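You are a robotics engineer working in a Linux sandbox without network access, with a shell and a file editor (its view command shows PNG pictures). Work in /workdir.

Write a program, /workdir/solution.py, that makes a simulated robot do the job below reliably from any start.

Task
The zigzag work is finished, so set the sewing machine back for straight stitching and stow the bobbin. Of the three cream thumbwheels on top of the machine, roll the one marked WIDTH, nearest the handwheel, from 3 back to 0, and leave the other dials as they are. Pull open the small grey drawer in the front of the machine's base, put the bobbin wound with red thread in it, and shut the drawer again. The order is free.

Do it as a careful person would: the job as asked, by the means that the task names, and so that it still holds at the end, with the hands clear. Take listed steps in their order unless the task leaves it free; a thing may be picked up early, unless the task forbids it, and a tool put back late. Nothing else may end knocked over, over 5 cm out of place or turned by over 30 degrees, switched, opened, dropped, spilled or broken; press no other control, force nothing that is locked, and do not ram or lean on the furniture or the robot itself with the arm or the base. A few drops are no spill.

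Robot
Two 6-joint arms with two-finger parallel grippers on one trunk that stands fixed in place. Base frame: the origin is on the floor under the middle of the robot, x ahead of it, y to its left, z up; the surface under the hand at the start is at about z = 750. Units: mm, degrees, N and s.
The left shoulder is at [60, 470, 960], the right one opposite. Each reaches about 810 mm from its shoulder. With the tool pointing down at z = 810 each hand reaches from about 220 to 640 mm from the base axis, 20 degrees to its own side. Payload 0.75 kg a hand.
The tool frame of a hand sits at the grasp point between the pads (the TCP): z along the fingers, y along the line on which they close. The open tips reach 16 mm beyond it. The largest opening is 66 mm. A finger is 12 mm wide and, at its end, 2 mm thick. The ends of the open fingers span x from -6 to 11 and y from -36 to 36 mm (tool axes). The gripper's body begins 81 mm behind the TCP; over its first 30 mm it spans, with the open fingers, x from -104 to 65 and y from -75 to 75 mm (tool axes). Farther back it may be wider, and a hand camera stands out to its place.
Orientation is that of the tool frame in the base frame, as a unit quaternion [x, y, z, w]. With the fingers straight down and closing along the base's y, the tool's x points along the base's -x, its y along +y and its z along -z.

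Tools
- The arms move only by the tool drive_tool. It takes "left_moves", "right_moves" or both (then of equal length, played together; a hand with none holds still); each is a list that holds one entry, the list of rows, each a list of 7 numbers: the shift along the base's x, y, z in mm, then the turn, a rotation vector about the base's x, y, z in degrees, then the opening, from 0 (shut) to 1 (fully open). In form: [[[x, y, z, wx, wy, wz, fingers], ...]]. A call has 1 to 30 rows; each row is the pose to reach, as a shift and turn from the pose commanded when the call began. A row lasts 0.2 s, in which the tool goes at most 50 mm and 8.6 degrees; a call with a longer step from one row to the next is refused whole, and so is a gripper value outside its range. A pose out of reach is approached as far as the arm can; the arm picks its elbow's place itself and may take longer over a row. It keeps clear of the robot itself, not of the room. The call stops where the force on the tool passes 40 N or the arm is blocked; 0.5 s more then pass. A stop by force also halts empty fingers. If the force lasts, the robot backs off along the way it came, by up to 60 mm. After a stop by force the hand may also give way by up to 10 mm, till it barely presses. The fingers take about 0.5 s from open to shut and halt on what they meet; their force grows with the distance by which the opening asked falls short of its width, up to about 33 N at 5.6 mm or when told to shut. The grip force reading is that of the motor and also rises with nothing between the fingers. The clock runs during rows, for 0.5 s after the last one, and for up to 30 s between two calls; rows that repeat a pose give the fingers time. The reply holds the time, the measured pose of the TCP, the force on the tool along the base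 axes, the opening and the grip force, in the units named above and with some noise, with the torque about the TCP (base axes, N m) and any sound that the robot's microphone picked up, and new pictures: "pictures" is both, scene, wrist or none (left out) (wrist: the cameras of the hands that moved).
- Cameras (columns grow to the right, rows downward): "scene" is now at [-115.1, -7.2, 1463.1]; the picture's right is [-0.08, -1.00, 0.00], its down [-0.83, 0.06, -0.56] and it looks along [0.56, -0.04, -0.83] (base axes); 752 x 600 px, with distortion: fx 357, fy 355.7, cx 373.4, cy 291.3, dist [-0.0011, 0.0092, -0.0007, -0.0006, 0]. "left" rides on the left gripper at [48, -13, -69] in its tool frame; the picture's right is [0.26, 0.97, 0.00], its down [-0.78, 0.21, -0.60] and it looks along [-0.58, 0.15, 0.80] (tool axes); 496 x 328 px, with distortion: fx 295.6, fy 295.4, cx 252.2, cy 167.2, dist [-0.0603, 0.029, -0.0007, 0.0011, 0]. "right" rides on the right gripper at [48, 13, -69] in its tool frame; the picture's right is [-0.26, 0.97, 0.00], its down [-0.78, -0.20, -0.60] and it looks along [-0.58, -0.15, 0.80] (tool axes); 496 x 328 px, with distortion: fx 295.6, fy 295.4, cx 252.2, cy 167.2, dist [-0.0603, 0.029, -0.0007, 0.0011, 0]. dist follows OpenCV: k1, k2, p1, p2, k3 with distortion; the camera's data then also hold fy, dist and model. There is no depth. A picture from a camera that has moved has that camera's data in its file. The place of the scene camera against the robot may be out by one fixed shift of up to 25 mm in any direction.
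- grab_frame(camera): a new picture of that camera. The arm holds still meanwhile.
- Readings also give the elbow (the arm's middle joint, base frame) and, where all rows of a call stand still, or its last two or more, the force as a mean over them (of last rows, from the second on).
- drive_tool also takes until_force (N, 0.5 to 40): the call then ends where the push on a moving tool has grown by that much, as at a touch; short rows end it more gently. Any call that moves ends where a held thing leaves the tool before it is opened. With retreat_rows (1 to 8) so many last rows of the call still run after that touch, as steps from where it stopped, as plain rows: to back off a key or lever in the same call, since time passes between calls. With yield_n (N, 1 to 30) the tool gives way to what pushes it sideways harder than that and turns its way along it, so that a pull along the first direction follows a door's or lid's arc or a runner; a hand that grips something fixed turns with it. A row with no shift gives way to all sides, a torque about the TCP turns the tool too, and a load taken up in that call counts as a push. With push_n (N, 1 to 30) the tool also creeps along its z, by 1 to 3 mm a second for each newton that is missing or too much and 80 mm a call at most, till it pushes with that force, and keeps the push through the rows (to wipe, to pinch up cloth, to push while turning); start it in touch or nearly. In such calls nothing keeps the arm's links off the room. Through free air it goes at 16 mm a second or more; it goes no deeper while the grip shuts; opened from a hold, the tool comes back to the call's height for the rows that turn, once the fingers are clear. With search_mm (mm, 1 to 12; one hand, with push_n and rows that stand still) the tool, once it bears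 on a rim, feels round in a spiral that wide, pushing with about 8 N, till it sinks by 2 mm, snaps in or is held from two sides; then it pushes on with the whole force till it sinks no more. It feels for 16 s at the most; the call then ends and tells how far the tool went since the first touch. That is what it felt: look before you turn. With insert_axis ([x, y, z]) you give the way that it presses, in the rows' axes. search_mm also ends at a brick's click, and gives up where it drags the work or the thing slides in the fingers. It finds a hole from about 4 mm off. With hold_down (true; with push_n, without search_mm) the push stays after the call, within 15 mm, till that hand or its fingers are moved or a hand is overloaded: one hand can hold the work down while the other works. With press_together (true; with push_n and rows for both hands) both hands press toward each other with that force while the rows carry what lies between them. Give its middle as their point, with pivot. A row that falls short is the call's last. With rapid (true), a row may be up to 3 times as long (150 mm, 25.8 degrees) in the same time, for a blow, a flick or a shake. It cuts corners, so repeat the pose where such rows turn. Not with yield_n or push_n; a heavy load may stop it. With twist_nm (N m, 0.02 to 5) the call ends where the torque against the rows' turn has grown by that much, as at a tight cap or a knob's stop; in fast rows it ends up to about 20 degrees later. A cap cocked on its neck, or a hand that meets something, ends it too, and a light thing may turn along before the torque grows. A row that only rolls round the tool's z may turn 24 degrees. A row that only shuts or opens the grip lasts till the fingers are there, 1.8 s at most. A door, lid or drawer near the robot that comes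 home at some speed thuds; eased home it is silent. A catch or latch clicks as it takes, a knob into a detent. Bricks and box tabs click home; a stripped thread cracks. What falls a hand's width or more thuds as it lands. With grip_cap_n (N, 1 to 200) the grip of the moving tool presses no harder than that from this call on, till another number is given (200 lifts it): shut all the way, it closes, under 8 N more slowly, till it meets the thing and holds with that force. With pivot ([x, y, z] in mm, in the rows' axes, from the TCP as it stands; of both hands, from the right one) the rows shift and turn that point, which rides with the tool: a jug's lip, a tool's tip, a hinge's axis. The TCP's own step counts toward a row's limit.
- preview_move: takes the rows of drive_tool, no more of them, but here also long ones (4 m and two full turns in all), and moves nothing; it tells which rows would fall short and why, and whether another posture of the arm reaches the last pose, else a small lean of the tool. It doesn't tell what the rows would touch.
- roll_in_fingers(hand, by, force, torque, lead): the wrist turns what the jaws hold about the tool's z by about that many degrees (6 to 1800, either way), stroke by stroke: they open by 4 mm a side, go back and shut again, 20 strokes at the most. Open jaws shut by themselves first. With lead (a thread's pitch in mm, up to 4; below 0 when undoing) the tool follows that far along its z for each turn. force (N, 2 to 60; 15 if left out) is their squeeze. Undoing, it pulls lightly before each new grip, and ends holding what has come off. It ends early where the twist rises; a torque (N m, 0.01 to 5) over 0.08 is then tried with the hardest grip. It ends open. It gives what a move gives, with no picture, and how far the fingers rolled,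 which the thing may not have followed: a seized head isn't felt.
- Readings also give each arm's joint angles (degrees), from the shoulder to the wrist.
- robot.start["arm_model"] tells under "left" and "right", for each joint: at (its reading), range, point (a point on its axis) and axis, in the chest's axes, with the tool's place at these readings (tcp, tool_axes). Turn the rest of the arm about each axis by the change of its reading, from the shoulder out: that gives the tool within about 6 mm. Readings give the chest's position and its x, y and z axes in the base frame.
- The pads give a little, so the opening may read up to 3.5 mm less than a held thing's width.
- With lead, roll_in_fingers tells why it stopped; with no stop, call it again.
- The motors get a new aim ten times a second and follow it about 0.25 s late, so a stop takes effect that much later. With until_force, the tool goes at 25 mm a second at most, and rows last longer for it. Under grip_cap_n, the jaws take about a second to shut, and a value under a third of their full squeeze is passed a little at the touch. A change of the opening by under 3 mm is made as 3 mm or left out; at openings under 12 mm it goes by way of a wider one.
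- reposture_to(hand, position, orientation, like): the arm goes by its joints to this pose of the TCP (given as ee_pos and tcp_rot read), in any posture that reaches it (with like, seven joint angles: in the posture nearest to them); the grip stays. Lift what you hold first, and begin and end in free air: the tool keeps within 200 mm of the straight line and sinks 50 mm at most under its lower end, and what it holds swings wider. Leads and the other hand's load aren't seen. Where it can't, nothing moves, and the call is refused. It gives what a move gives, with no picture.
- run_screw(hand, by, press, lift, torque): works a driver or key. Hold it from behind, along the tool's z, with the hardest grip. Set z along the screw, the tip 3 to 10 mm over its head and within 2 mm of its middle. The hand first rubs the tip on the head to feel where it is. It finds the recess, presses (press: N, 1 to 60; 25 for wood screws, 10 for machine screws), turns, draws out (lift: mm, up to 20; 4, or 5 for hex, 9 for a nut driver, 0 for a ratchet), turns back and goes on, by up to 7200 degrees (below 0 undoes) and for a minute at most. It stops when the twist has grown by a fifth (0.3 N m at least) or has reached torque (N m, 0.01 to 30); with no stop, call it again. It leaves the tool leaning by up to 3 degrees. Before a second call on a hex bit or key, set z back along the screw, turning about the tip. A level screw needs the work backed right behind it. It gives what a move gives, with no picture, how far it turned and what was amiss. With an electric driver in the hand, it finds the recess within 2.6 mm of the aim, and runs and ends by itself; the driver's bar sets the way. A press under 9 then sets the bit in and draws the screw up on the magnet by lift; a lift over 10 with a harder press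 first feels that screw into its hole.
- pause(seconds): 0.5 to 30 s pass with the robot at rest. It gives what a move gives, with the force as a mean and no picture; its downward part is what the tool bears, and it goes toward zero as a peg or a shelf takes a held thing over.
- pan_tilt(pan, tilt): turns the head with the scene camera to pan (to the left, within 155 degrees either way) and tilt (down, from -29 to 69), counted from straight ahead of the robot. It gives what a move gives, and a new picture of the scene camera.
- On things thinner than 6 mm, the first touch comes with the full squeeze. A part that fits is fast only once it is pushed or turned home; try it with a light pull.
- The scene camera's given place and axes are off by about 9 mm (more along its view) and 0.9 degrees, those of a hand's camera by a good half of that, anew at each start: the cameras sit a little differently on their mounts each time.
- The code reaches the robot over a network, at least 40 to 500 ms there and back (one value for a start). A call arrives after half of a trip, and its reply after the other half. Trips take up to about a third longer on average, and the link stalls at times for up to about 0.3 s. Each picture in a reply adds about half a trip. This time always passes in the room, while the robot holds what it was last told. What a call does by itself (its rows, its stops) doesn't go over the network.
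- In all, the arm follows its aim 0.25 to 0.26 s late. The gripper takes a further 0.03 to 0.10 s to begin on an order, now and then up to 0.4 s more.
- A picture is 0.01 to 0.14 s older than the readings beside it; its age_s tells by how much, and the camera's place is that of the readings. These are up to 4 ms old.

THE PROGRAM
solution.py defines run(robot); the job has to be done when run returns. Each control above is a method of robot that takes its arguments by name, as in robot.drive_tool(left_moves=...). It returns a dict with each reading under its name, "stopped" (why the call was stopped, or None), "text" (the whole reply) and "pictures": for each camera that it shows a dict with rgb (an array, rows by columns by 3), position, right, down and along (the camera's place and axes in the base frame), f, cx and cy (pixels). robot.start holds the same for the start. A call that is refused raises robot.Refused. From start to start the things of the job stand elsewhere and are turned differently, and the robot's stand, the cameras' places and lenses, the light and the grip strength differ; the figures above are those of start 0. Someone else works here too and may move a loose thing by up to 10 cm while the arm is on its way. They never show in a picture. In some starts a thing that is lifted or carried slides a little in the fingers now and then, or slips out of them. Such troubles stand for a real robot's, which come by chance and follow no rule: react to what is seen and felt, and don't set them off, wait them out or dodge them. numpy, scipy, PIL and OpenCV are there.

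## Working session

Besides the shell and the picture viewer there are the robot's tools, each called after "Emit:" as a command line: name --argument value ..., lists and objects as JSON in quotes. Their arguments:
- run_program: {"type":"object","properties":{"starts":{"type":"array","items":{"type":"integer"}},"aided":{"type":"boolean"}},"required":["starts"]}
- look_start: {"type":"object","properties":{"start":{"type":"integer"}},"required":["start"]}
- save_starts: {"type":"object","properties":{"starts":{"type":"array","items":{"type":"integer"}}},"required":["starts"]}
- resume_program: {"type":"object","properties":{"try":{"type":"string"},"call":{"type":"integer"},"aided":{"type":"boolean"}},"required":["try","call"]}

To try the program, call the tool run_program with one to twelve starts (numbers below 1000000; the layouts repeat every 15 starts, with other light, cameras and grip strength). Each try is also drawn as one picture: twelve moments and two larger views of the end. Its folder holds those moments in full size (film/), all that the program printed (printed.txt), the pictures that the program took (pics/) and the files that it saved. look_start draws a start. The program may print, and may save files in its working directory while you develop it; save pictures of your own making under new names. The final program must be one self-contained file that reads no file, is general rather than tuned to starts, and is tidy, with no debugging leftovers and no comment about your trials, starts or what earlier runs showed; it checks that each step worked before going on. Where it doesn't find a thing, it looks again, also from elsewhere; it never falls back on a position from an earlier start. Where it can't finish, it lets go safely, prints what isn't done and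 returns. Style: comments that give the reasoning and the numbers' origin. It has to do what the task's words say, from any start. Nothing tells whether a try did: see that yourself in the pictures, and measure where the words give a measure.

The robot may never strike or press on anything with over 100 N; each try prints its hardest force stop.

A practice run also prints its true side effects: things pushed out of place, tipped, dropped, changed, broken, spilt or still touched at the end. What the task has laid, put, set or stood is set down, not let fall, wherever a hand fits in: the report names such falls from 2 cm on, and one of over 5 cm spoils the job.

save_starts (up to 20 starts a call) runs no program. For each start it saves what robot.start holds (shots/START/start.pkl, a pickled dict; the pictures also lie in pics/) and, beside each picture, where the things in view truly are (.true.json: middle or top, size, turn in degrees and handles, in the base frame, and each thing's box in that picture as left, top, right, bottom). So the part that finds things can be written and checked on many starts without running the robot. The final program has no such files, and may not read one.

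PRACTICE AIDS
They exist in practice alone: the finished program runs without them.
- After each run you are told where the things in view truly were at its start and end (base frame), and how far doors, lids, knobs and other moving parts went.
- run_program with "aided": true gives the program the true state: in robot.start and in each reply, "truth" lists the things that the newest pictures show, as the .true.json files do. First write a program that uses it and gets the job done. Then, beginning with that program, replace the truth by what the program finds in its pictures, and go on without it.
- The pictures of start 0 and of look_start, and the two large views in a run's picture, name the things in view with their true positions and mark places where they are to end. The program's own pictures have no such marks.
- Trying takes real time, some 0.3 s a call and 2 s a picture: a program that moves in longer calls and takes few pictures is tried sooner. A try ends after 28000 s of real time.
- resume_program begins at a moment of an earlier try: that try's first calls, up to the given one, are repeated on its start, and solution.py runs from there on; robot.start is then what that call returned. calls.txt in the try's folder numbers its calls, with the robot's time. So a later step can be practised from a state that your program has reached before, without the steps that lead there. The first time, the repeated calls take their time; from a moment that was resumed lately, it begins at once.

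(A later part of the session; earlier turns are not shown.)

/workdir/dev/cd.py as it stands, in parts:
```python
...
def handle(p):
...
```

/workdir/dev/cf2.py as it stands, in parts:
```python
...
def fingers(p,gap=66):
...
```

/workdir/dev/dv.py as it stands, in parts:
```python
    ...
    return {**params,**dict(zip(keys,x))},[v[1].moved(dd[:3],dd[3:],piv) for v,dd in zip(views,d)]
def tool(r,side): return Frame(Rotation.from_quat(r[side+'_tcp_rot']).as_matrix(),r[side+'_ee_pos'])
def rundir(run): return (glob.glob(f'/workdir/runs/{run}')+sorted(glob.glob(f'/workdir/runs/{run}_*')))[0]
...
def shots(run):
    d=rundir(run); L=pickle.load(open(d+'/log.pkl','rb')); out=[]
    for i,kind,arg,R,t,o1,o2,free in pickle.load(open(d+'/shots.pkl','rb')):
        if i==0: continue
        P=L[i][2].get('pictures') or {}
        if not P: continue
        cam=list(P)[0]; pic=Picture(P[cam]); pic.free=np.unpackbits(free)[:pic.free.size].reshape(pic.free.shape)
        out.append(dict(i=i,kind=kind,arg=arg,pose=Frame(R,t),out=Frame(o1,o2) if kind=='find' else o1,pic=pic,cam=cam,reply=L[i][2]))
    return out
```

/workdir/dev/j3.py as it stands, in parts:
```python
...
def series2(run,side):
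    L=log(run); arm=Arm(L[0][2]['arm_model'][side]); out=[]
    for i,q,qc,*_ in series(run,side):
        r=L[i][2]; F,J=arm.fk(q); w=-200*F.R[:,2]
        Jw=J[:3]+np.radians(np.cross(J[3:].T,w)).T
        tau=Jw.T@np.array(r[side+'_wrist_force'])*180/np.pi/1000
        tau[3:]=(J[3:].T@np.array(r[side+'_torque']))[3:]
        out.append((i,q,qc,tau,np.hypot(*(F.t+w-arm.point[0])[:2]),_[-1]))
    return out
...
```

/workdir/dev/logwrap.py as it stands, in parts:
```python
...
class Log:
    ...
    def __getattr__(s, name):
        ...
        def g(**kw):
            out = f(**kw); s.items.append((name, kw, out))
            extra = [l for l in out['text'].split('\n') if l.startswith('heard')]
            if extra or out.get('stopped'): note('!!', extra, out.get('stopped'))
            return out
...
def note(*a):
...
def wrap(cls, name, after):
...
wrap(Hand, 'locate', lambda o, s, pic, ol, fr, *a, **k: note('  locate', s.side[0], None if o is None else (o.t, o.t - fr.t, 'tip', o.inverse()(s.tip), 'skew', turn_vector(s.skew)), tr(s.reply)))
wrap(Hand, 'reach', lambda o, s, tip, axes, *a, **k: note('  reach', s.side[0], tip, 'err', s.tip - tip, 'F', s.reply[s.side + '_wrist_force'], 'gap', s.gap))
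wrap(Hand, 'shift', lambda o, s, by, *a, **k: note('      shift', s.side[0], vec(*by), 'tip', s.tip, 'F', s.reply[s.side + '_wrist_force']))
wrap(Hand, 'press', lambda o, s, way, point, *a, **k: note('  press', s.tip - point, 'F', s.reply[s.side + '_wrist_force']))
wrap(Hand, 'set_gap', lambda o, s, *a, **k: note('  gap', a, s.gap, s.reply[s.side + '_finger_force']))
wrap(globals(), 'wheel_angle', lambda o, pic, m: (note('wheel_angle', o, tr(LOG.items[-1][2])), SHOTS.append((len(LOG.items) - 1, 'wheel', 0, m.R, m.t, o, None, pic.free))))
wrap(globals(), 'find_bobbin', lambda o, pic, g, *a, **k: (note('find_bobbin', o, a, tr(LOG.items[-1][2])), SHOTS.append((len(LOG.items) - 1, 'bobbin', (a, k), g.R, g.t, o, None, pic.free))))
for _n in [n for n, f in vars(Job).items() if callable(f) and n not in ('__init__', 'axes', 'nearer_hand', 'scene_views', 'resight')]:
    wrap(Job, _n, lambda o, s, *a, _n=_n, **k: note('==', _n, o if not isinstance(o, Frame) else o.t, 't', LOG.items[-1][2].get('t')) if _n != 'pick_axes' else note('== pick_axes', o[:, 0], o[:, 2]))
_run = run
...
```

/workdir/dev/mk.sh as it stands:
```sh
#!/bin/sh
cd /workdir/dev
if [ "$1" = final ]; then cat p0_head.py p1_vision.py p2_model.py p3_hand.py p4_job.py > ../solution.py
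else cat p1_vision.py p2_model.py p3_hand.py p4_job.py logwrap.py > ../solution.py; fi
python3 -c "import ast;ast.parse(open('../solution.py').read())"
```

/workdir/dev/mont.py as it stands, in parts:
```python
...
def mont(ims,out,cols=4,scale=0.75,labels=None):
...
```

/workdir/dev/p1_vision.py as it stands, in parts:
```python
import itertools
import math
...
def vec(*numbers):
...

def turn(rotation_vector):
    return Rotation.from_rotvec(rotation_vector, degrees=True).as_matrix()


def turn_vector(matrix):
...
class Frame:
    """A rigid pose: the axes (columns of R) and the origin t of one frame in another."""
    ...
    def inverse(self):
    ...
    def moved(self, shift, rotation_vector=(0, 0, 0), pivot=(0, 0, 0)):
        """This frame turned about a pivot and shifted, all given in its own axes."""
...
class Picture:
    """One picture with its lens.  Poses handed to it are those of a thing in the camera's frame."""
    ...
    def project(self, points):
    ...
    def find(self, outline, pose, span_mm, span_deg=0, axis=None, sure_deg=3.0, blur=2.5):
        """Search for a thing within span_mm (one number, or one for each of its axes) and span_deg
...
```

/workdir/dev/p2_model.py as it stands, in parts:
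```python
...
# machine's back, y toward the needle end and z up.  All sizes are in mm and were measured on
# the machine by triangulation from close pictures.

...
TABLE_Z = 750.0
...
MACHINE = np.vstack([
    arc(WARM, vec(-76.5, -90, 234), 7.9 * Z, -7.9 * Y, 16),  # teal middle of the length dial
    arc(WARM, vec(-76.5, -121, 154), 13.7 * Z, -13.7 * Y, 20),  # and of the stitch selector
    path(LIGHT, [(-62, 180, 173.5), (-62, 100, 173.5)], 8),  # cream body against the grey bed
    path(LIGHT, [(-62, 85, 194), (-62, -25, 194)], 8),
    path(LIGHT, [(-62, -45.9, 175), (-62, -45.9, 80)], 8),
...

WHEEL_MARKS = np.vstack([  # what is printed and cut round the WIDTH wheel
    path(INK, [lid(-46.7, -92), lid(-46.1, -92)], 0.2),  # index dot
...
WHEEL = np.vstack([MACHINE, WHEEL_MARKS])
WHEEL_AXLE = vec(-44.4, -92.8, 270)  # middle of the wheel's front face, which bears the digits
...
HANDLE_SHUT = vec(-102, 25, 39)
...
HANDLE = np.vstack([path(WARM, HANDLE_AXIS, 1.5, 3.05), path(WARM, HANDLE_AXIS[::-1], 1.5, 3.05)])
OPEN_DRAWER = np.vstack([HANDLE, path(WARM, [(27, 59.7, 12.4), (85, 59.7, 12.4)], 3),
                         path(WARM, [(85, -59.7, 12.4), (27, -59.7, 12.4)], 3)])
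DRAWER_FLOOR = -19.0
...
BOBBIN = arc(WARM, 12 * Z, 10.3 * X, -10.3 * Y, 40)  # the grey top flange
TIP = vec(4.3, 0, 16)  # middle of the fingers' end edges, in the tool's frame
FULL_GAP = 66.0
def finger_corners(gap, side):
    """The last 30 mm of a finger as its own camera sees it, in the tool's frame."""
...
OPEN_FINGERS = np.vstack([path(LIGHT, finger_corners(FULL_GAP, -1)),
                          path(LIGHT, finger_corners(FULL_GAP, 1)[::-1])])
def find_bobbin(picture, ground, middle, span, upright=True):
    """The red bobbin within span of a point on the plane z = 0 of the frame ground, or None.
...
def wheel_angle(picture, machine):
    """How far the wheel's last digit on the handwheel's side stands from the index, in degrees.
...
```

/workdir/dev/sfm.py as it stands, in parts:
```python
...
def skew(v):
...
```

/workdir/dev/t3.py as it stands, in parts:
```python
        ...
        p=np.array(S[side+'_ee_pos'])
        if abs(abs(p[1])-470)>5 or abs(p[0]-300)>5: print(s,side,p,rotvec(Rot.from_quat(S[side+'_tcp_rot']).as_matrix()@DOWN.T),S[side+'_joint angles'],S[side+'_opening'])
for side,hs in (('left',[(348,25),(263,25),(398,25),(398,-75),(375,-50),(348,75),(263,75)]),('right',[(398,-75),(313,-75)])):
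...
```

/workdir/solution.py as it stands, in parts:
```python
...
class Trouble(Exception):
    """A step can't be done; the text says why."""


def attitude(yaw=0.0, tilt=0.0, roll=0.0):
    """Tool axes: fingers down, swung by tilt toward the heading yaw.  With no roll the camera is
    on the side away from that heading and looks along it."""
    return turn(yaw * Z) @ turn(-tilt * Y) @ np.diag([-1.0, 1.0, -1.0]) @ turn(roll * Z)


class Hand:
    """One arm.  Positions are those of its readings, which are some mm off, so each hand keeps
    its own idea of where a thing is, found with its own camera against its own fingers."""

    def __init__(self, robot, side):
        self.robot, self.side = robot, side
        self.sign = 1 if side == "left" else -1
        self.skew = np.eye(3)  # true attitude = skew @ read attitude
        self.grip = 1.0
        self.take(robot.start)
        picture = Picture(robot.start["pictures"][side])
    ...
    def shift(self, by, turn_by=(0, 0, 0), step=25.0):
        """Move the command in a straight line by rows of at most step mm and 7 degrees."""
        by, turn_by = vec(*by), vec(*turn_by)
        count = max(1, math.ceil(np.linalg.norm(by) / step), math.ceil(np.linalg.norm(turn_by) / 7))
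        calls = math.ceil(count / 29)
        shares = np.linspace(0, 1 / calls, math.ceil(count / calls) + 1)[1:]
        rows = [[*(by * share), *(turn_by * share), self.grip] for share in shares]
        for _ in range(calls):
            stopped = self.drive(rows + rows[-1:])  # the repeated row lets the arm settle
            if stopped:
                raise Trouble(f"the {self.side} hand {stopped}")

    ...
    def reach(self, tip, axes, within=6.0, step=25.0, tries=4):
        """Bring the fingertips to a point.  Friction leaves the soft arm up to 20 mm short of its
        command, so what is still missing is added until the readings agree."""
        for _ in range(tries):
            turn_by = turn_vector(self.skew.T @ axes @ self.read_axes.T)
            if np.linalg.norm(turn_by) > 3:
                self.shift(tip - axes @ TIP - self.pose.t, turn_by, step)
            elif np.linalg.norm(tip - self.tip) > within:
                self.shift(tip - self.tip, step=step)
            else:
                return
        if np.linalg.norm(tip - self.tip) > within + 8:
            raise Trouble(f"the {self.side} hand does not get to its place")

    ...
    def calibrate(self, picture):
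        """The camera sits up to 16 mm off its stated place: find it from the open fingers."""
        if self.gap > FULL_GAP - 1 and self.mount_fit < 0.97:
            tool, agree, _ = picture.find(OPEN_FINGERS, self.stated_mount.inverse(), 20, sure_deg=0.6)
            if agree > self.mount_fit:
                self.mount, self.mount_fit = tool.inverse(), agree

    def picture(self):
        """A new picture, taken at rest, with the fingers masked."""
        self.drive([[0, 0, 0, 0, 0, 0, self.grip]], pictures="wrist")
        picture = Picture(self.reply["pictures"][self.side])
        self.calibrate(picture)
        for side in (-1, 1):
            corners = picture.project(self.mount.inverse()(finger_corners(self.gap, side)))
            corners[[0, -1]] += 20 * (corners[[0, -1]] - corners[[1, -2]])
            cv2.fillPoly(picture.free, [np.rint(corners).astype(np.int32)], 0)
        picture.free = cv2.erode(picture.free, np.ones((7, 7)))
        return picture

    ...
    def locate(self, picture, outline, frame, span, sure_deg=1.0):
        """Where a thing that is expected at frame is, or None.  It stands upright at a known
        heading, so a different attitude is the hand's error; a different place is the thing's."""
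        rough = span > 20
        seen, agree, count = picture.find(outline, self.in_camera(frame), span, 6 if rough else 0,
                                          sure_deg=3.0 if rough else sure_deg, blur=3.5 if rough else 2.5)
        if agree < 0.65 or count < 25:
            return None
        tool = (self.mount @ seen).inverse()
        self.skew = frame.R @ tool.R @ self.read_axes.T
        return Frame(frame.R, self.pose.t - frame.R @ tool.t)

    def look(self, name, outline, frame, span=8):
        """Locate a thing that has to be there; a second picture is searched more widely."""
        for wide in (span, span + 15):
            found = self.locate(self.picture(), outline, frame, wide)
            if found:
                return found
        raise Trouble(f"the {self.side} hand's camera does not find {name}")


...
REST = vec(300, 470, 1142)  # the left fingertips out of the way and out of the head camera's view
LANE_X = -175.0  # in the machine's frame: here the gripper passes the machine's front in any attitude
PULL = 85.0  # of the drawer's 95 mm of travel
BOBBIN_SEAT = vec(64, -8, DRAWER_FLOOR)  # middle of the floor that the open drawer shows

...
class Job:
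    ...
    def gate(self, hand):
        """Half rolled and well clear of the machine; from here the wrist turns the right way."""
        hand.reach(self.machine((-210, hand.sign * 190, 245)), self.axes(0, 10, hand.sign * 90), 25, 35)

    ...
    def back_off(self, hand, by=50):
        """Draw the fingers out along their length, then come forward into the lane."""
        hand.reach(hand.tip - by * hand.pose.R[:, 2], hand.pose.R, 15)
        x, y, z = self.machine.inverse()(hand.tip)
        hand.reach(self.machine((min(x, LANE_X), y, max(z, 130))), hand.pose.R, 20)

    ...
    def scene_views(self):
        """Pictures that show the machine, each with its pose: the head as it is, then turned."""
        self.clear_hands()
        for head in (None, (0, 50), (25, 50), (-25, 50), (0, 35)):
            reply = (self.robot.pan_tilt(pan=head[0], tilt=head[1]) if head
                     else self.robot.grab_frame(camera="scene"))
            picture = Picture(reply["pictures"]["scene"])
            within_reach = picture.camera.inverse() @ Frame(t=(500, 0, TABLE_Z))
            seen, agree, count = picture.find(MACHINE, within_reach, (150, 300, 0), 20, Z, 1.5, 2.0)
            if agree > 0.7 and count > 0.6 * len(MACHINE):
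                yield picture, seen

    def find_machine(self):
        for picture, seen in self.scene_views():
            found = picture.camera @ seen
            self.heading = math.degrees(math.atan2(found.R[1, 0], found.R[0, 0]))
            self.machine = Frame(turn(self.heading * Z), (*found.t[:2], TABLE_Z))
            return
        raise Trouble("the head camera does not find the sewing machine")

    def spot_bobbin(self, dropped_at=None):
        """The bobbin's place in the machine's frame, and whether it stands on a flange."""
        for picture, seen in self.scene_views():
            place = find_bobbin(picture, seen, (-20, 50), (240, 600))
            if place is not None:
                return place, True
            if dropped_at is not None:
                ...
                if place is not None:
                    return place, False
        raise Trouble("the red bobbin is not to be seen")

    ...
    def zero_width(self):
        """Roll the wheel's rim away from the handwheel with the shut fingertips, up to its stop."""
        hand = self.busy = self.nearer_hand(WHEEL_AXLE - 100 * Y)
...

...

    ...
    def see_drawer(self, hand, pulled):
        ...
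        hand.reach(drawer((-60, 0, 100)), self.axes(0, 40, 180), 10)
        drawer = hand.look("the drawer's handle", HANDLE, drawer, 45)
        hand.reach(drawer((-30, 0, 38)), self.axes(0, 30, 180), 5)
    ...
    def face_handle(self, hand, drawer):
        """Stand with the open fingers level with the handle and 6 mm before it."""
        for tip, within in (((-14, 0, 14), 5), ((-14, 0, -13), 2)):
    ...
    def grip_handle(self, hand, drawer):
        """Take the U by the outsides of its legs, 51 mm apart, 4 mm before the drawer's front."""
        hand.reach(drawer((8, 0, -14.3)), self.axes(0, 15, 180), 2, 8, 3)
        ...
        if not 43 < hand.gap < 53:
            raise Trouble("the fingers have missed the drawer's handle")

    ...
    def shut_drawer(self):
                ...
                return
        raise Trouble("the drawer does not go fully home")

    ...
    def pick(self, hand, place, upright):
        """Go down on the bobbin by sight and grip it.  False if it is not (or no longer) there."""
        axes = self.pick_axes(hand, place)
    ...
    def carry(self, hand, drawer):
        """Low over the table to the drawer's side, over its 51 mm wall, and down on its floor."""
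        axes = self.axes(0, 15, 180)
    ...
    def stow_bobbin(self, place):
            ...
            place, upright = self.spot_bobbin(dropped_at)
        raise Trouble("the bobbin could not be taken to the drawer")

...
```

```bash
cd /workdir/dev && mkdir -p old/v1 && cp p*.py logwrap.py old/v1/ && cat > p3_hand.py <<'E'


# ---------------------------------------------------------------- the hands
#
# The joints are soft and have friction, so the tool trails its command; where a joint turns back,
# that costs up to 20 mm.  The figures are for the three big joints (turning, shoulder, elbow) and
# come from comparing commands with the readings of pose and force.

JOINT_GIVE = vec(0.2, 0.29, 0.12)  # degrees that a joint trails for each N m
FRICTION_FORWARD, FRICTION_BACK = vec(0.35, 1.8, 1.5), vec(-0.35, -3.4, -2.0)  # N m, rather low than high
STILL = np.zeros(3)


class Trouble(Exception):
    """A step can't be done; the text says why."""


def attitude(yaw=0.0, tilt=0.0, roll=0.0):
    """Tool axes: fingers down, swung by tilt toward the heading yaw.  With no roll the camera is
    on the side away from that heading and looks along it."""
    return turn(yaw * Z) @ turn(-tilt * Y) @ np.diag([-1.0, 1.0, -1.0]) @ turn(roll * Z)


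class Posture:
    """How an arm stands, elbow up, when its TCP is at a pose."""

    def __init__(self, hand, pose):
        upper, fore, tool = hand.links
        self.pose, self.wrist = pose, pose(-tool * Z)
        span = self.wrist - hand.shoulder
        self.stretch = np.linalg.norm(span)
        raised = math.degrees(math.acos(min(1, (upper ** 2 + self.stretch ** 2 - fore ** 2)
                                            / (2 * upper * self.stretch))))
        across = unit(np.cross(Z, span))
        elbow = hand.shoulder + upper * turn(-raised * across) @ unit(span)
        self.axes, self.pivots = np.array([Z, across, across]), np.array([hand.shoulder, hand.shoulder, elbow])
        self.angles = vec(bearing(span), math.degrees(math.acos(unit(span)[2])) - raised, 2 * raised)

    def torques(self, point, force):
        """What the joints have to exert for a force at a point."""
        return np.cross(self.axes, point - self.pivots) @ force / 1000

    def command(self, torques):
        """The commanded pose at which the joints, standing here, exert these torques."""
        trail = JOINT_GIVE * torques
        return Frame(turn(trail @ self.axes) @ self.pose.R,
                     self.pose.t + np.radians(trail) @ np.cross(self.axes, self.pose.t - self.pivots))


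class Hand:
    """One arm.  Positions are those of its readings, which are some mm off, so each hand keeps
    its own idea of where a thing is, found with its own camera against its own fingers."""

    def __init__(self, robot, side):
        self.robot, self.side = robot, side
        self.sign = 1 if side == "left" else -1
        model = robot.start["arm_model"][side]
        joints = np.array([*model["point"][1::2], model["tcp"]])  # shoulder, elbow, wrist, TCP
        self.shoulder = joints[0] + robot.start["chest position"]
        self.links = np.linalg.norm(np.diff(joints, axis=0), axis=1)
        self.skew = np.eye(3)  # true attitude = skew @ read attitude
        self.grip = 1.0
        self.take(robot.start)
        picture = Picture(robot.start["pictures"][side])
        self.mount = self.stated_mount = self.pose.inverse() @ picture.camera
        self.mount_fit = 0.7
        self.calibrate(picture)

    def take(self, reply):
        self.reply = reply
        self.read_axes = Rotation.from_quat(reply[self.side + "_tcp_rot"]).as_matrix()
        self.gap = reply[self.side + "_opening"]

    @property
    def pose(self):
        return Frame(self.skew @ self.read_axes, self.reply[self.side + "_ee_pos"])

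    @property
    def tip(self):
        return self.pose(TIP)

    def stretch(self, tip, axes):
        """From shoulder to wrist, with the fingertips at a point.  The arm is straight at 606 mm;
        from about 540 on it moves coarsely, and friction alone reads near the 40 N stop."""
        return Posture(self, Frame(axes, tip - axes @ TIP)).stretch

    # ---- moving

    def drive(self, rows, **options):
        moves = {self.side + "_moves": [[[*map(float, row), self.grip] for row in rows]]}
        self.take(self.robot.drive_tool(**moves, **options))
        return self.reply["stopped"]

    def shift(self, by, turn_by=STILL, step=25.0, push=None):
        """Move in a straight line, by rows of at most step mm and 6 degrees.  The command leads by
        what each joint's friction will cost and, for work in touch, by what makes the force push."""
        count = max(1, math.ceil(np.linalg.norm(by) / step), math.ceil(np.linalg.norm(turn_by) / 6))
        if count > 27:  # a call takes 30 rows
            for _ in range(2):
                self.shift(by / 2, turn_by / 2, step, push)
            return
        way = [Posture(self, Frame(turn(share * turn_by) @ self.read_axes, self.pose.t + share * by))
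               for share in np.linspace(0, 1, count + 1)]
        torques = -way[0].torques(way[0].wrist, self.reply[self.side + "_wrist_force"])
        commanded = way[0].command(torques)
        forward = np.diff([posture.angles for posture in way], axis=0) > 0
        rows = []
        for posture, ahead in zip(way, [*forward, forward[-1]]):
            friction = np.where(ahead, FRICTION_FORWARD, FRICTION_BACK)
            if push is None:  # a joint that goes on as before has just shown its true friction
                torques = np.where(torques / friction > 0.6, torques, friction)
            else:
                torques = friction + posture.torques(posture.pose(TIP), push)
            aim = posture.command(torques)
            rows.append(np.r_[aim.t - commanded.t, turn_vector(aim.R @ commanded.R.T)])
        stopped = self.drive([rows[0] / 2, *rows, rows[-1]])  # take up the lead, go, settle
        if stopped:
            raise Trouble(f"the {self.side} hand {stopped}")

    def reach(self, tip, axes, within=6.0, step=25.0):
        """Bring the fingertips to a point, correcting until the readings agree."""
        for _ in range(4):
            turn_by = turn_vector(self.skew.T @ axes @ self.read_axes.T)
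            if np.linalg.norm(turn_by) > 3:
                self.shift(tip - axes @ TIP - self.pose.t, turn_by, step)
            elif np.linalg.norm(tip - self.tip) > within:
                self.shift(tip - self.tip, step=step)
            else:
                return
        if np.linalg.norm(tip - self.tip) > within + 8:
            raise Trouble(f"the {self.side} hand does not get to its place")

    def set_gap(self, gap, squeeze=200):
        self.grip = min(1.0, gap / FULL_GAP)
        self.drive(np.zeros((3, 6)), grip_cap_n=squeeze)

    # ---- seeing

    def calibrate(self, picture):
        """The camera sits up to 16 mm off its stated place: find it from the open fingers."""
        if self.gap > FULL_GAP - 1 and self.mount_fit < 0.97:
            tool, agree, _ = picture.find(OPEN_FINGERS, self.stated_mount.inverse(), 20, sure_deg=0.6)
            if agree > self.mount_fit:
                self.mount, self.mount_fit = tool.inverse(), agree

    def picture(self):
        """A new picture, taken at rest, with the fingers masked."""
        self.drive(np.zeros((1, 6)), pictures="wrist")
        picture = Picture(self.reply["pictures"][self.side])
        self.calibrate(picture)
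        for side in (-1, 1):
            corners = picture.project(self.mount.inverse()(finger_corners(self.gap, side)))
            corners[[0, -1]] += 20 * (corners[[0, -1]] - corners[[1, -2]])
            cv2.fillPoly(picture.free, [np.rint(corners).astype(np.int32)], 0)
        picture.free = cv2.erode(picture.free, np.ones((7, 7)))
        return picture

    def in_camera(self, frame):
        return (self.pose @ self.mount).inverse() @ frame

    def sight(self, axes):
        """The way from the camera through the gap between the open fingers."""
        return axes @ unit(-self.mount.t)

    def locate(self, picture, outline, frame, span, sure_deg=1.0):
        """Where a thing that is expected at frame is, or None.  It stands upright at a known
        heading, so a different attitude is the hand's error; a different place is the thing's."""
        rough = span > 20
        seen, agree, count = picture.find(outline, self.in_camera(frame), span, 6 if rough else 0,
                                          sure_deg=3.0 if rough else sure_deg, blur=3.5 if rough else 2.5)
        if agree < 0.65 or count < 25:
            return None
        tool = (self.mount @ seen).inverse()
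        self.skew = frame.R @ tool.R @ self.read_axes.T
        return Frame(frame.R, self.pose.t - frame.R @ tool.t)

    def look(self, name, outline, frame, span=8):
        """Locate a thing that has to be there; a second picture is searched more widely."""
        for wide in (span, span + 15):
            found = self.locate(self.picture(), outline, frame, wide)
            if found:
                return found
        raise Trouble(f"the {self.side} hand's camera does not find {name}")
E
python3 - <<'E'
s=open('p1_vision.py').read()
s=s.replace('''def turn(rotation_vector):''','''def unit(vector):
    return vector / np.linalg.norm(vector)


def bearing(vector):
    return math.degrees(math.atan2(vector[1], vector[0]))


def turn(rotation_vector):''')
open('p1_vision.py','w').write(s)
E
cat > t9.py <<'E'
from dv import *
ims=[];lab=[]
for run in ['011_start1','011_start2','011_start3','011_start8']:
    S=[s for s in shots(run) if s['kind']=='find' and s['arg']==126][:1]+[s for s in shots(run) if s['kind']=='bobbin' and s['cam']!='scene'][-1:]
    for s in S: ims.append((255*(s['pic'].rgb[...,::-1]/255)**.7).astype(np.uint8).copy()); lab.append(run+' %d'%s['i'])
ims.append(cv2.resize(cv2.imread('/workdir/start0/pics/000_scene.png')[60:500,40:705],(496,328))); lab.append('')
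mont(ims,'../v/a.png',3,1,lab)
E
python3 t9.py
```

```text
(no output)
```

View /workdir/v/a.png

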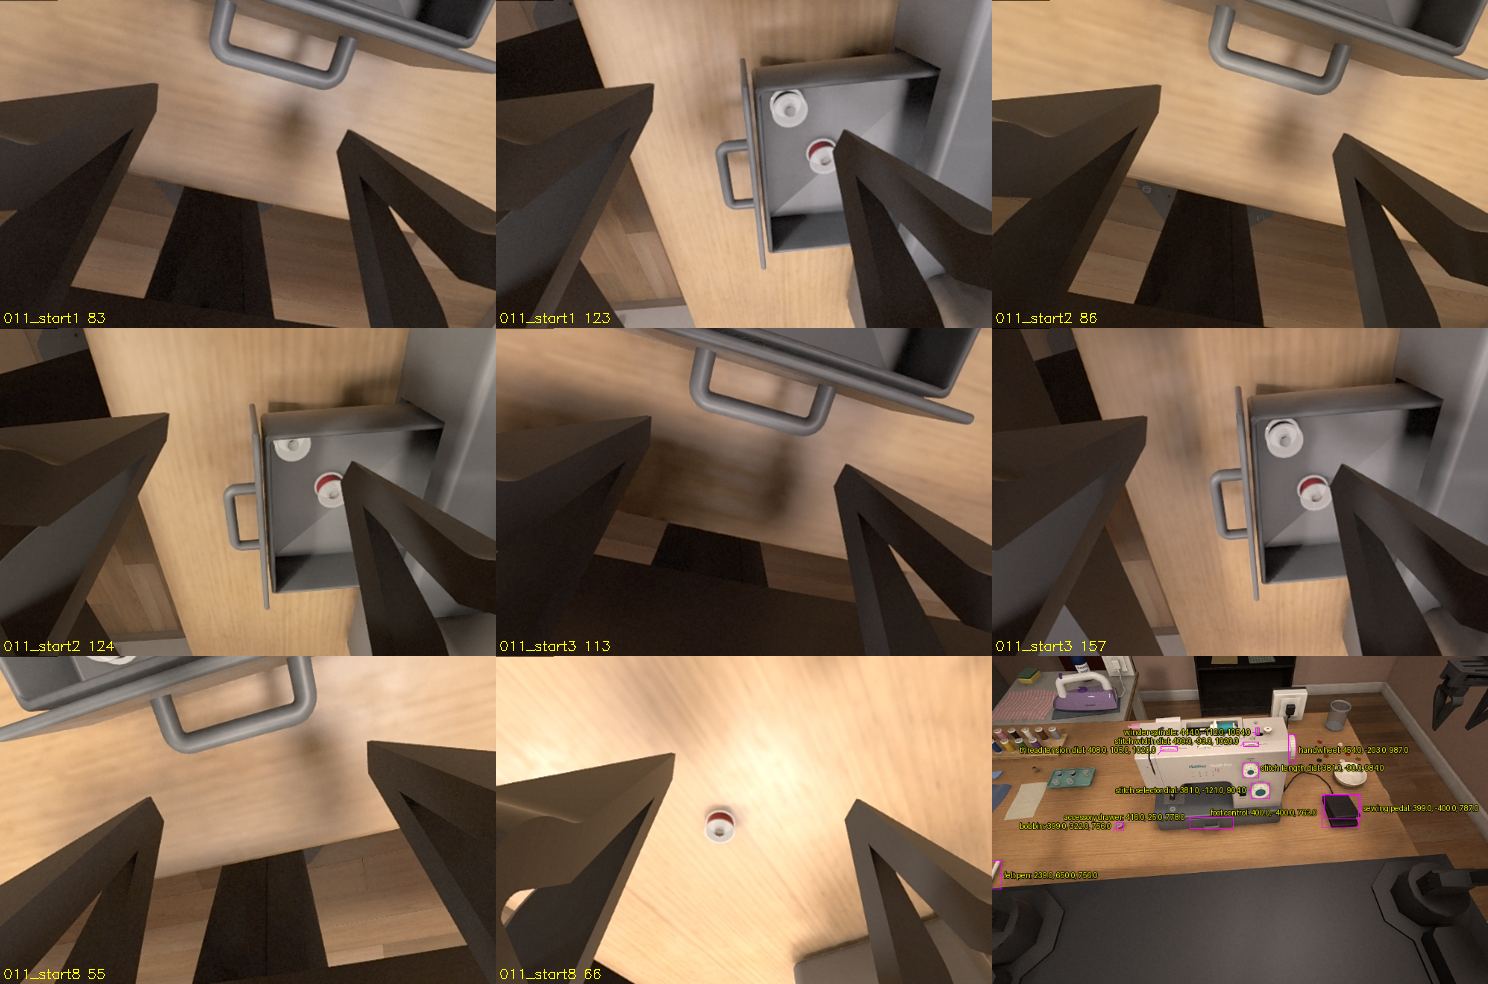

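```bash
cd /workdir/dev && cat > p4_job.py <<'E'


# ---------------------------------------------------------------- the job

REST = vec(300, 470, 1142)  # the left fingertips out of the way and out of the head camera's view
LANE_X = -175.0  # in the machine's frame: here the gripper passes the machine's front in any attitude
PULL = 87.0  # of the drawer's 95 mm of travel
LEVEL_GRIP = 2.5  # fingertips over the ground: the pads then cover most of the 12 mm high bobbin

# Points on the gripper in the tool's frame: fingers, their rail, camera and bracket, wrist.
GRIPPER = np.array([
    *itertools.product((0, 9), (-23, 23), (16,)), *itertools.product((-11, 15), (-36, 36), (-14,)),
    *itertools.product((-22, 22), (-45, 45), (-50,)), *itertools.product((-25, 25), (-75, 75), (-81, -111)),
    *itertools.product((65,), (-35, 35), (-60, -111)), *itertools.product((-104,), (-30, 30), (-90, -125, -160)),
    *itertools.product((-35, 35), (-35, 35), (-150, -200, -250, -300))], float)
# Boxes by two corners.  In the machine's frame: base, pillar, needle, upper arm, open drawer, handle.
MACHINE_BOXES = np.array([[(-80, -197, 0), (80, 197, 72)], [(-77, -215, 0), (64, -46, 305)],
                          [(-30, -46, 0), (64, 165, 305)], [(-62, -46, 174), (64, 186, 305)],
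                          [(-87 - PULL, -40, 0), (-80, 90, 62)], [(-105 - PULL, 0, 0), (-80, 50, 42)]])
ROBOT_PLATE = np.array([[(-200, -700, 0), (180, 700, 833)]])  # in the base frame


def room(points, boxes):
    """The least distance of the points from the boxes; below 0 if one is inside."""
    outside = np.maximum(boxes[:, :1] - points, points - boxes[:, 1:])
    return (np.linalg.norm(outside.clip(0), axis=2) + outside.max(axis=2).clip(None, 0)).min()


class Job:
    def __init__(self, robot):
        self.robot = robot
        self.hands = [Hand(robot, "left"), Hand(robot, "right")]
        self.busy = None  # the hand that is away from its rest
        self.machine = None
        self.shut = None  # the shut drawer, as the hand that works it has it
        self.pulled = 0.0
        self.dropped_at = None  # where the bobbin was last in the fingers, in the machine's frame

    def axes(self, yaw=0.0, tilt=0.0, roll=0.0):
        return self.machine.R @ attitude(yaw, tilt, roll)

    def bearing(self, hand, point):
        """The heading from a hand's shoulder to a point; both in the machine's frame."""
        return bearing(point - self.machine.inverse()(hand.shoulder))

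    def nearer_hand(self, point):
        return self.hands[0 if self.machine(point)[1] > -20 else 1]

    # ---- to and from the machine

    def gate(self, hand):
        """Half rolled and well clear of the machine; from here the wrist turns the right way."""
        hand.reach(self.machine((-210, hand.sign * 190, 245)), self.axes(0, 10, hand.sign * 90), 25)

    def start_work(self, hand):
        if self.busy is not hand:
            self.clear_hands()
            self.busy = hand
            self.gate(hand)

    def back_off(self, hand, by=50):
        """Draw the fingers out along their length, then come forward into the lane."""
        hand.reach(hand.tip - by * hand.pose.R[:, 2], hand.pose.R, 15)
        x, y, z = self.machine.inverse()(hand.tip)
        hand.reach(self.machine((min(x, LANE_X), y, max(z, 130))), hand.pose.R, 20)

    def clear_hands(self):
        hand = self.busy
        if hand:
            self.back_off(hand)
            if hand.pose.R[:, 0] @ self.machine.R[:, 0] > -0.5:
                self.gate(hand)
            self.busy = None
        for hand in self.hands:
            hand.grip = 1.0
            if np.linalg.norm(hand.tip - REST * (1, hand.sign, 1)) > 40:
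                hand.reach(REST * (1, hand.sign, 1), attitude(), 25)

    def let_go(self):
        """After trouble: set a held bobbin down on whatever is under it, and free the fingers."""
        hand = self.busy
        if hand and hand.grip == 0 and hand.gap > 6:
            if hand.gap < 30:
                self.dropped_at = self.machine.inverse()(hand.tip)
                with contextlib.suppress(Trouble):
                    hand.shift((LEVEL_GRIP - self.dropped_at[2]) * Z, step=4)
            hand.set_gap(hand.gap + 16)

    # ---- the head camera

    def scene_views(self):
        """Pictures that show the machine, each with its pose: the head as it is, then turned."""
        self.clear_hands()
        for head in (None, (0, 50), (25, 50), (-25, 50), (0, 35)):
            reply = (self.robot.pan_tilt(pan=head[0], tilt=head[1]) if head
                     else self.robot.grab_frame(camera="scene"))
            picture = Picture(reply["pictures"]["scene"])
            within_reach = picture.camera.inverse() @ Frame(t=(500, 0, TABLE_Z))
            seen, agree, count = picture.find(MACHINE, within_reach, (150, 300, 0), 20, Z, 1.5, 2.0)
            if agree > 0.7 and count > 0.6 * len(MACHINE):
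                yield picture, seen

    def find_machine(self):
        for picture, seen in self.scene_views():
            found = picture.camera @ seen
            self.machine = Frame(turn(bearing(found.R[:, 0]) * Z), (*found.t[:2], TABLE_Z))
            return
        raise Trouble("the head camera does not find the sewing machine")

    # ---- the WIDTH wheel

    def zero_width(self):
        """Roll the wheel's rim away from the handwheel with the shut fingertips, up to its stop."""
        self.clear_hands()
        hand = self.busy = self.nearer_hand(WHEEL_AXLE - 100 * Y)
        lean = turn(-hand.sign * 25 * self.machine.R[:, 0])  # the wrist toward its own shoulder
        square = self.axes(0, 22)  # to the sloping top
        axes = lean @ square
        rim = vec(-42.2, -103.5, 297)  # near the end of the slot where the stroke begins

        hand.reach(self.machine((-130, -95 + hand.sign * 30, 365)), lean @ self.axes(0, 12), 10)
        machine = self.machine = hand.look("the machine", MACHINE, self.machine, 50)
        hand.set_gap(0)
        for force in (6, 6, 9, 12, None):
            hand.reach(machine(rim + 8 * Y) - 32 * axes[:, 2], axes, 4)
            machine = hand.look("the WIDTH wheel", WHEEL, machine)
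            angle = wheel_angle(hand.picture(), hand.in_camera(machine))
            if angle is not None and abs(angle) < 2:
                return
            if force is None:
                raise Trouble("the wheel does not come round to 0")
            for height in (16, 7):
                hand.reach(machine(rim) - height * axes[:, 2], axes, 2, 8)
                machine = hand.look("the WIDTH wheel", WHEEL, machine)
            hand.shift(machine(rim) - hand.tip, step=1.5, push=force / 2 * square[:, 2])
            # From 3 to 0 is 22 mm of rim; at the stop the fingertips just slide on.
            hand.shift(machine(rim + 28 * Y) - hand.tip, step=1.5, push=force * square[:, 2])
            hand.shift(-20 * axes[:, 2], step=8)

    # ---- the drawer
    #
    # The camera is turned toward the machine (roll 180): it then sees the handle against the
    # table, and the bracket on the gripper's other side stays clear of the machine.

    def face_handle(self):
        """Stand with the open fingers level with the handle and 6 mm before it."""
        hand = self.nearer_hand(HANDLE_SHUT)
        self.start_work(hand)
        hand.set_gap(FULL_GAP)
        if self.shut:
            drawer = self.shut.moved(-self.pulled * X)
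        else:
            drawer = self.machine.moved(HANDLE_SHUT)
            hand.reach(drawer((-60, 0, 100)), self.axes(0, 40, 180), 10)
            drawer = hand.look("the drawer's handle", HANDLE, drawer, 45)
        for tip, tilt, within, span in (((-25, 0, 45), 25, 5, 20), ((-14, 0, 14), 15, 5, 8),
                                        ((-14, 0, -13), 15, 2, 8)):
            hand.reach(drawer(tip), self.axes(0, tilt, 180), within, 15)
            drawer = hand.look("the drawer's handle", HANDLE, drawer, span)
        if self.shut is None:
            self.shut, self.machine = drawer, drawer.moved(-HANDLE_SHUT)
        self.pulled = -self.shut.inverse()(drawer.t)[0]
        return hand, drawer

    def slide_drawer(self, hand, to, force, step):
        """Take the drawer along its runners with the hand that holds or touches its handle."""
        out, before = -self.machine.R[:, 0], hand.tip
        way = out * np.sign(to - self.pulled)
        try:
            hand.shift(abs(to - self.pulled) * way, step=step, push=force * way)
        finally:
            self.pulled += (hand.tip - before) @ out

    def leave_handle(self, hand):
        """Let go, and see how far out the drawer is."""
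        hand.set_gap(FULL_GAP)
        drawer = self.shut.moved(-self.pulled * X)
        hand.reach(drawer((-14, 0, 14)), hand.pose.R, 8, 12)
        self.pulled = -self.shut.inverse()(hand.look("the drawer's handle", HANDLE, drawer, 12).t)[0]

    def open_drawer(self):
        """Take the U by the outsides of its legs, 51 mm apart, 4 mm before the drawer's front."""
        hand, drawer = self.face_handle()
        hand.reach(drawer((8, 0, -14.3)), self.axes(0, 15, 180), 2.5, 6)
        hand.set_gap(0)
        if not 43 < hand.gap < 53:
            raise Trouble("the fingers have missed the drawer's handle")
        for force in (4, 8, 14, 22):
            if self.pulled < PULL - 4:
                self.slide_drawer(hand, PULL, force, 5)
        self.leave_handle(hand)
        if self.pulled < PULL - 8:
            raise Trouble("the drawer does not come out")

    def shut_drawer(self):
        """Push on the handle with the shut fingers; the last 8 mm slowly, to ease it home."""
        for force in (7, 14, 22):
            hand, drawer = self.face_handle()
            hand.set_gap(0)
            hand.reach(drawer((-8, 0, -13)), hand.pose.R, 2, 2)
            if self.pulled > 12:
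                self.slide_drawer(hand, 8, force / 2, 5)
            self.slide_drawer(hand, -3, force, 0.5)
            hand.shift(-10 * self.machine.R[:, 0], step=4)
            self.leave_handle(hand)
            if self.pulled < 2:
                return
        raise Trouble("the drawer does not go fully home")

    # ---- the bobbin

    def spot_bobbin(self):
        """The bobbin's place in the machine's frame, and whether it stands on a flange."""
        for picture, seen in self.scene_views():
            place = find_bobbin(picture, seen, (-20, 50), (240, 600))
            if place is not None:
                return place, True
            if self.dropped_at is not None:
                place = find_bobbin(picture, seen, self.dropped_at, (200, 200), upright=False)
                if place is not None:
                    return place, False
        raise Trouble("the red bobbin is not to be seen")

    def pick_axes(self, hand, place):
        """The attitude for a place on the table that leaves the gripper the most room.  The pads
        stay upright, and the headings are those that the wrist's last joint allows."""
        def merit(choice):
            aside, tilt = choice
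            axes = attitude(self.bearing(hand, place) + hand.sign * aside, tilt, 180)
            points = np.vstack([place + (GRIPPER - TIP) @ axes.T + lift * Z for lift in (0, 40, 80)])
            free = min(25, room(points, MACHINE_BOXES), room(self.machine(points), ROBOT_PLATE))
            far = max(0, hand.stretch(self.machine(place), self.machine.R @ axes) - 520)
            return free - 0.3 * far - 0.1 * abs(tilt - 10) - 0.01 * aside

        aside, tilt = max(itertools.product(range(25, 166, 10), range(-30, 31, 10)), key=merit)
        return self.axes(self.bearing(hand, place) + hand.sign * aside, tilt, 180)

    def pick(self, hand, place, upright):
        """Go down on the bobbin by sight and grip it.  False if it is not (or no longer) there."""
        axes = self.pick_axes(hand, place)
        above = self.machine(place) + 70 * Z + 60 * axes[:, 0]  # the red shows only from aslant
        x, y, _ = self.machine.inverse()(above)
        self.back_off(hand, 0)
        hand.set_gap(FULL_GAP)
        hand.reach(self.machine((min(x, LANE_X), y, 130)), axes, 20)
        hand.reach(above, axes, 10)
        seen = find_bobbin(hand.picture(), hand.in_camera(self.machine), place, (45, 45), upright)
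        if seen is None:
            return False
        bobbin = self.machine.moved(seen)
        hand.set_gap(44)
        for height, within in ((50, 5), (22, 3), (LEVEL_GRIP, 2)):
            hand.reach(bobbin(height * Z), axes, within, 10)
            bobbin = self.resight(hand, bobbin, upright)
            if bobbin is None:
                return False
        hand.reach(bobbin(LEVEL_GRIP * Z), axes, 2.5, 10)
        hand.set_gap(0, 15)
        return hand.gap > 6

    def resight(self, hand, bobbin, upright):
        picture = hand.picture()
        if upright:
            return hand.locate(picture, BOBBIN, bobbin, 14, 0.2)
        seen = find_bobbin(picture, hand.in_camera(bobbin), (0, 0), (20, 20), upright)
        return None if seen is None else bobbin.moved(seen)

    def inside_drawer(self, hand):
        """The open drawer as this hand has it, the bobbin's seat in it, and the attitude there.
        A far drawer takes more tilt, and then a deeper seat keeps the fingers off its front."""
        drawer = self.machine.moved(HANDLE_SHUT - self.pulled * X)
        yaw = self.bearing(hand, HANDLE_SHUT) + hand.sign * 25
        for tilt in (10, 15, 20, 25, 30):
            seat, axes = vec(60 + 0.7 * tilt, -8, DRAWER_FLOOR), self.axes(yaw, tilt, 180)
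            if hand.stretch(drawer(seat), axes) < 510:
                break
        self.start_work(hand)
        hand.set_gap(FULL_GAP)
        hand.reach(drawer((15, 0, 0)) - 85 * hand.sight(axes), axes, 10)
        drawer = hand.look("the open drawer", OPEN_DRAWER, drawer, 25)
        self.machine = drawer.moved(self.pulled * X - HANDLE_SHUT)
        return drawer, seat, axes

    def carry(self, hand, seat, axes):
        """Low over the table to the drawer's side, over its 51 mm wall, and down on its floor."""
        x, y, _ = self.machine.inverse()(hand.tip)
        hand.reach(hand.tip + 20 * Z, hand.pose.R, 6, 10)
        if abs(y - seat[1]) > 130:
            hand.reach(self.machine((min(x, seat[0] - 15), y, 22)), hand.pose.R, 10, 15)
            x, y = seat[0] - 10, seat[1] + math.copysign(120, y - seat[1])
            hand.reach(self.machine((x, y, 25)), axes, 10, 15)
        hand.reach(self.machine((x, y, 68)), hand.pose.R, 4, 12)
        for height, within, step in ((46, 5, 12), (15, 4, 10), (LEVEL_GRIP + 2, 2.5, 4)):
            hand.reach(self.machine(seat + height * Z), axes, within, step)
        hand.set_gap(hand.gap + 14)
        hand.reach(self.machine(seat + 60 * Z), axes, 10, 12)

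    def bobbin_in_drawer(self, hand, drawer):
        floor, axes = drawer.moved(DRAWER_FLOOR * Z), self.axes(-hand.sign * 55, 5)
        hand.set_gap(FULL_GAP)
        hand.reach(drawer((20, hand.sign * 30, 70)), self.axes(0, 10, hand.sign * 125), 15)
        hand.reach(floor((68, 0, 6)) - 85 * hand.sight(axes), axes, 10)
        return find_bobbin(hand.picture(), hand.in_camera(floor), (68, 0), (40, 52), False) is not None

    def stow_bobbin(self):
        place, upright = self.spot_bobbin()
        if self.pulled < PULL - 8:
            self.open_drawer()
        hand = self.nearer_hand(place)
        drawer, seat, axes = self.inside_drawer(hand)
        for _ in range(6):
            self.start_work(hand)
            if self.pick(hand, place, upright):
                try:
                    self.carry(hand, self.machine.inverse()(drawer(seat)), axes)
                except Trouble:
                    if hand.gap > 6:
                        raise
                    self.dropped_at = self.machine.inverse()(hand.tip)
                    hand.set_gap(44)
                    self.back_off(hand)
                if self.bobbin_in_drawer(hand, drawer):
                    return
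            place, upright = self.spot_bobbin()
        raise Trouble("the bobbin could not be taken to the drawer")

    def attempt(self, step, undone):
        """Try a step up to three times, each time afresh from the hands' rest."""
        for _ in range(3):
            try:
                step()
                return True
            except (Trouble, self.robot.Refused) as trouble:
                reason = trouble
                with contextlib.suppress(Trouble, self.robot.Refused):
                    self.let_go()
                    self.clear_hands()
        print(f"Not done: {undone}: {reason}")
        return False


def run(robot):
    job = Job(robot)
    if job.attempt(job.find_machine, "nothing of the job"):
        job.attempt(job.zero_width, "WIDTH is not at 0")
        job.attempt(job.stow_bobbin, "the red bobbin is not in the drawer")
        if job.shut:
            job.attempt(job.shut_drawer, "the drawer is not shut")
        job.attempt(job.clear_hands, "the hands are not back at rest")
E
sed -i 's/^import itertools/import contextlib\nimport itertools/' p1_vision.py
python3 - <<'E'
s=open('logwrap.py').read()
s=s.replace("wrap(Hand, 'press', lambda o, s, way, point, *a, **k: note('  press', s.tip - point, 'F', s.reply[s.side + '_wrist_force']))\n","")
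s=s.replace("wrap(Hand, 'shift', lambda o, s, by, *a, **k: note('      shift', s.side[0], vec(*by), 'tip', s.tip, 'F', s.reply[s.side + '_wrist_force']))",
"""_shift = Hand.shift
def shift(s, by, *a, **k):
    t0 = s.pose.t
    try: _shift(s, by, *a, **k)
    finally: note('      shift', s.side[0], by, 'miss', s.pose.t - t0 - by, 'tip', s.tip, 'F', s.reply[s.side + '_wrist_force'], 'q4', s.reply[s.side + '_joint angles'][3::3], 'push' if k.get('push') is not None else '')
Hand.shift = shift""")
s=s.replace("'scene_views', 'resight')","'scene_views', 'resight', 'bearing')").replace("o if not isinstance(o, Frame) else o.t, 't'","o if not isinstance(o, (Frame, tuple)) or _n == 'spot_bobbin' else '', 'pulled %.1f' % s.pulled, 't'")
s=s.replace("if l.startswith('heard')]","if l.startswith('heard') or 'out of reach' in l or 'short by' in l]")
open('logwrap.py','w').write(s)
E
./mk.sh
```

```text
(no output)
```

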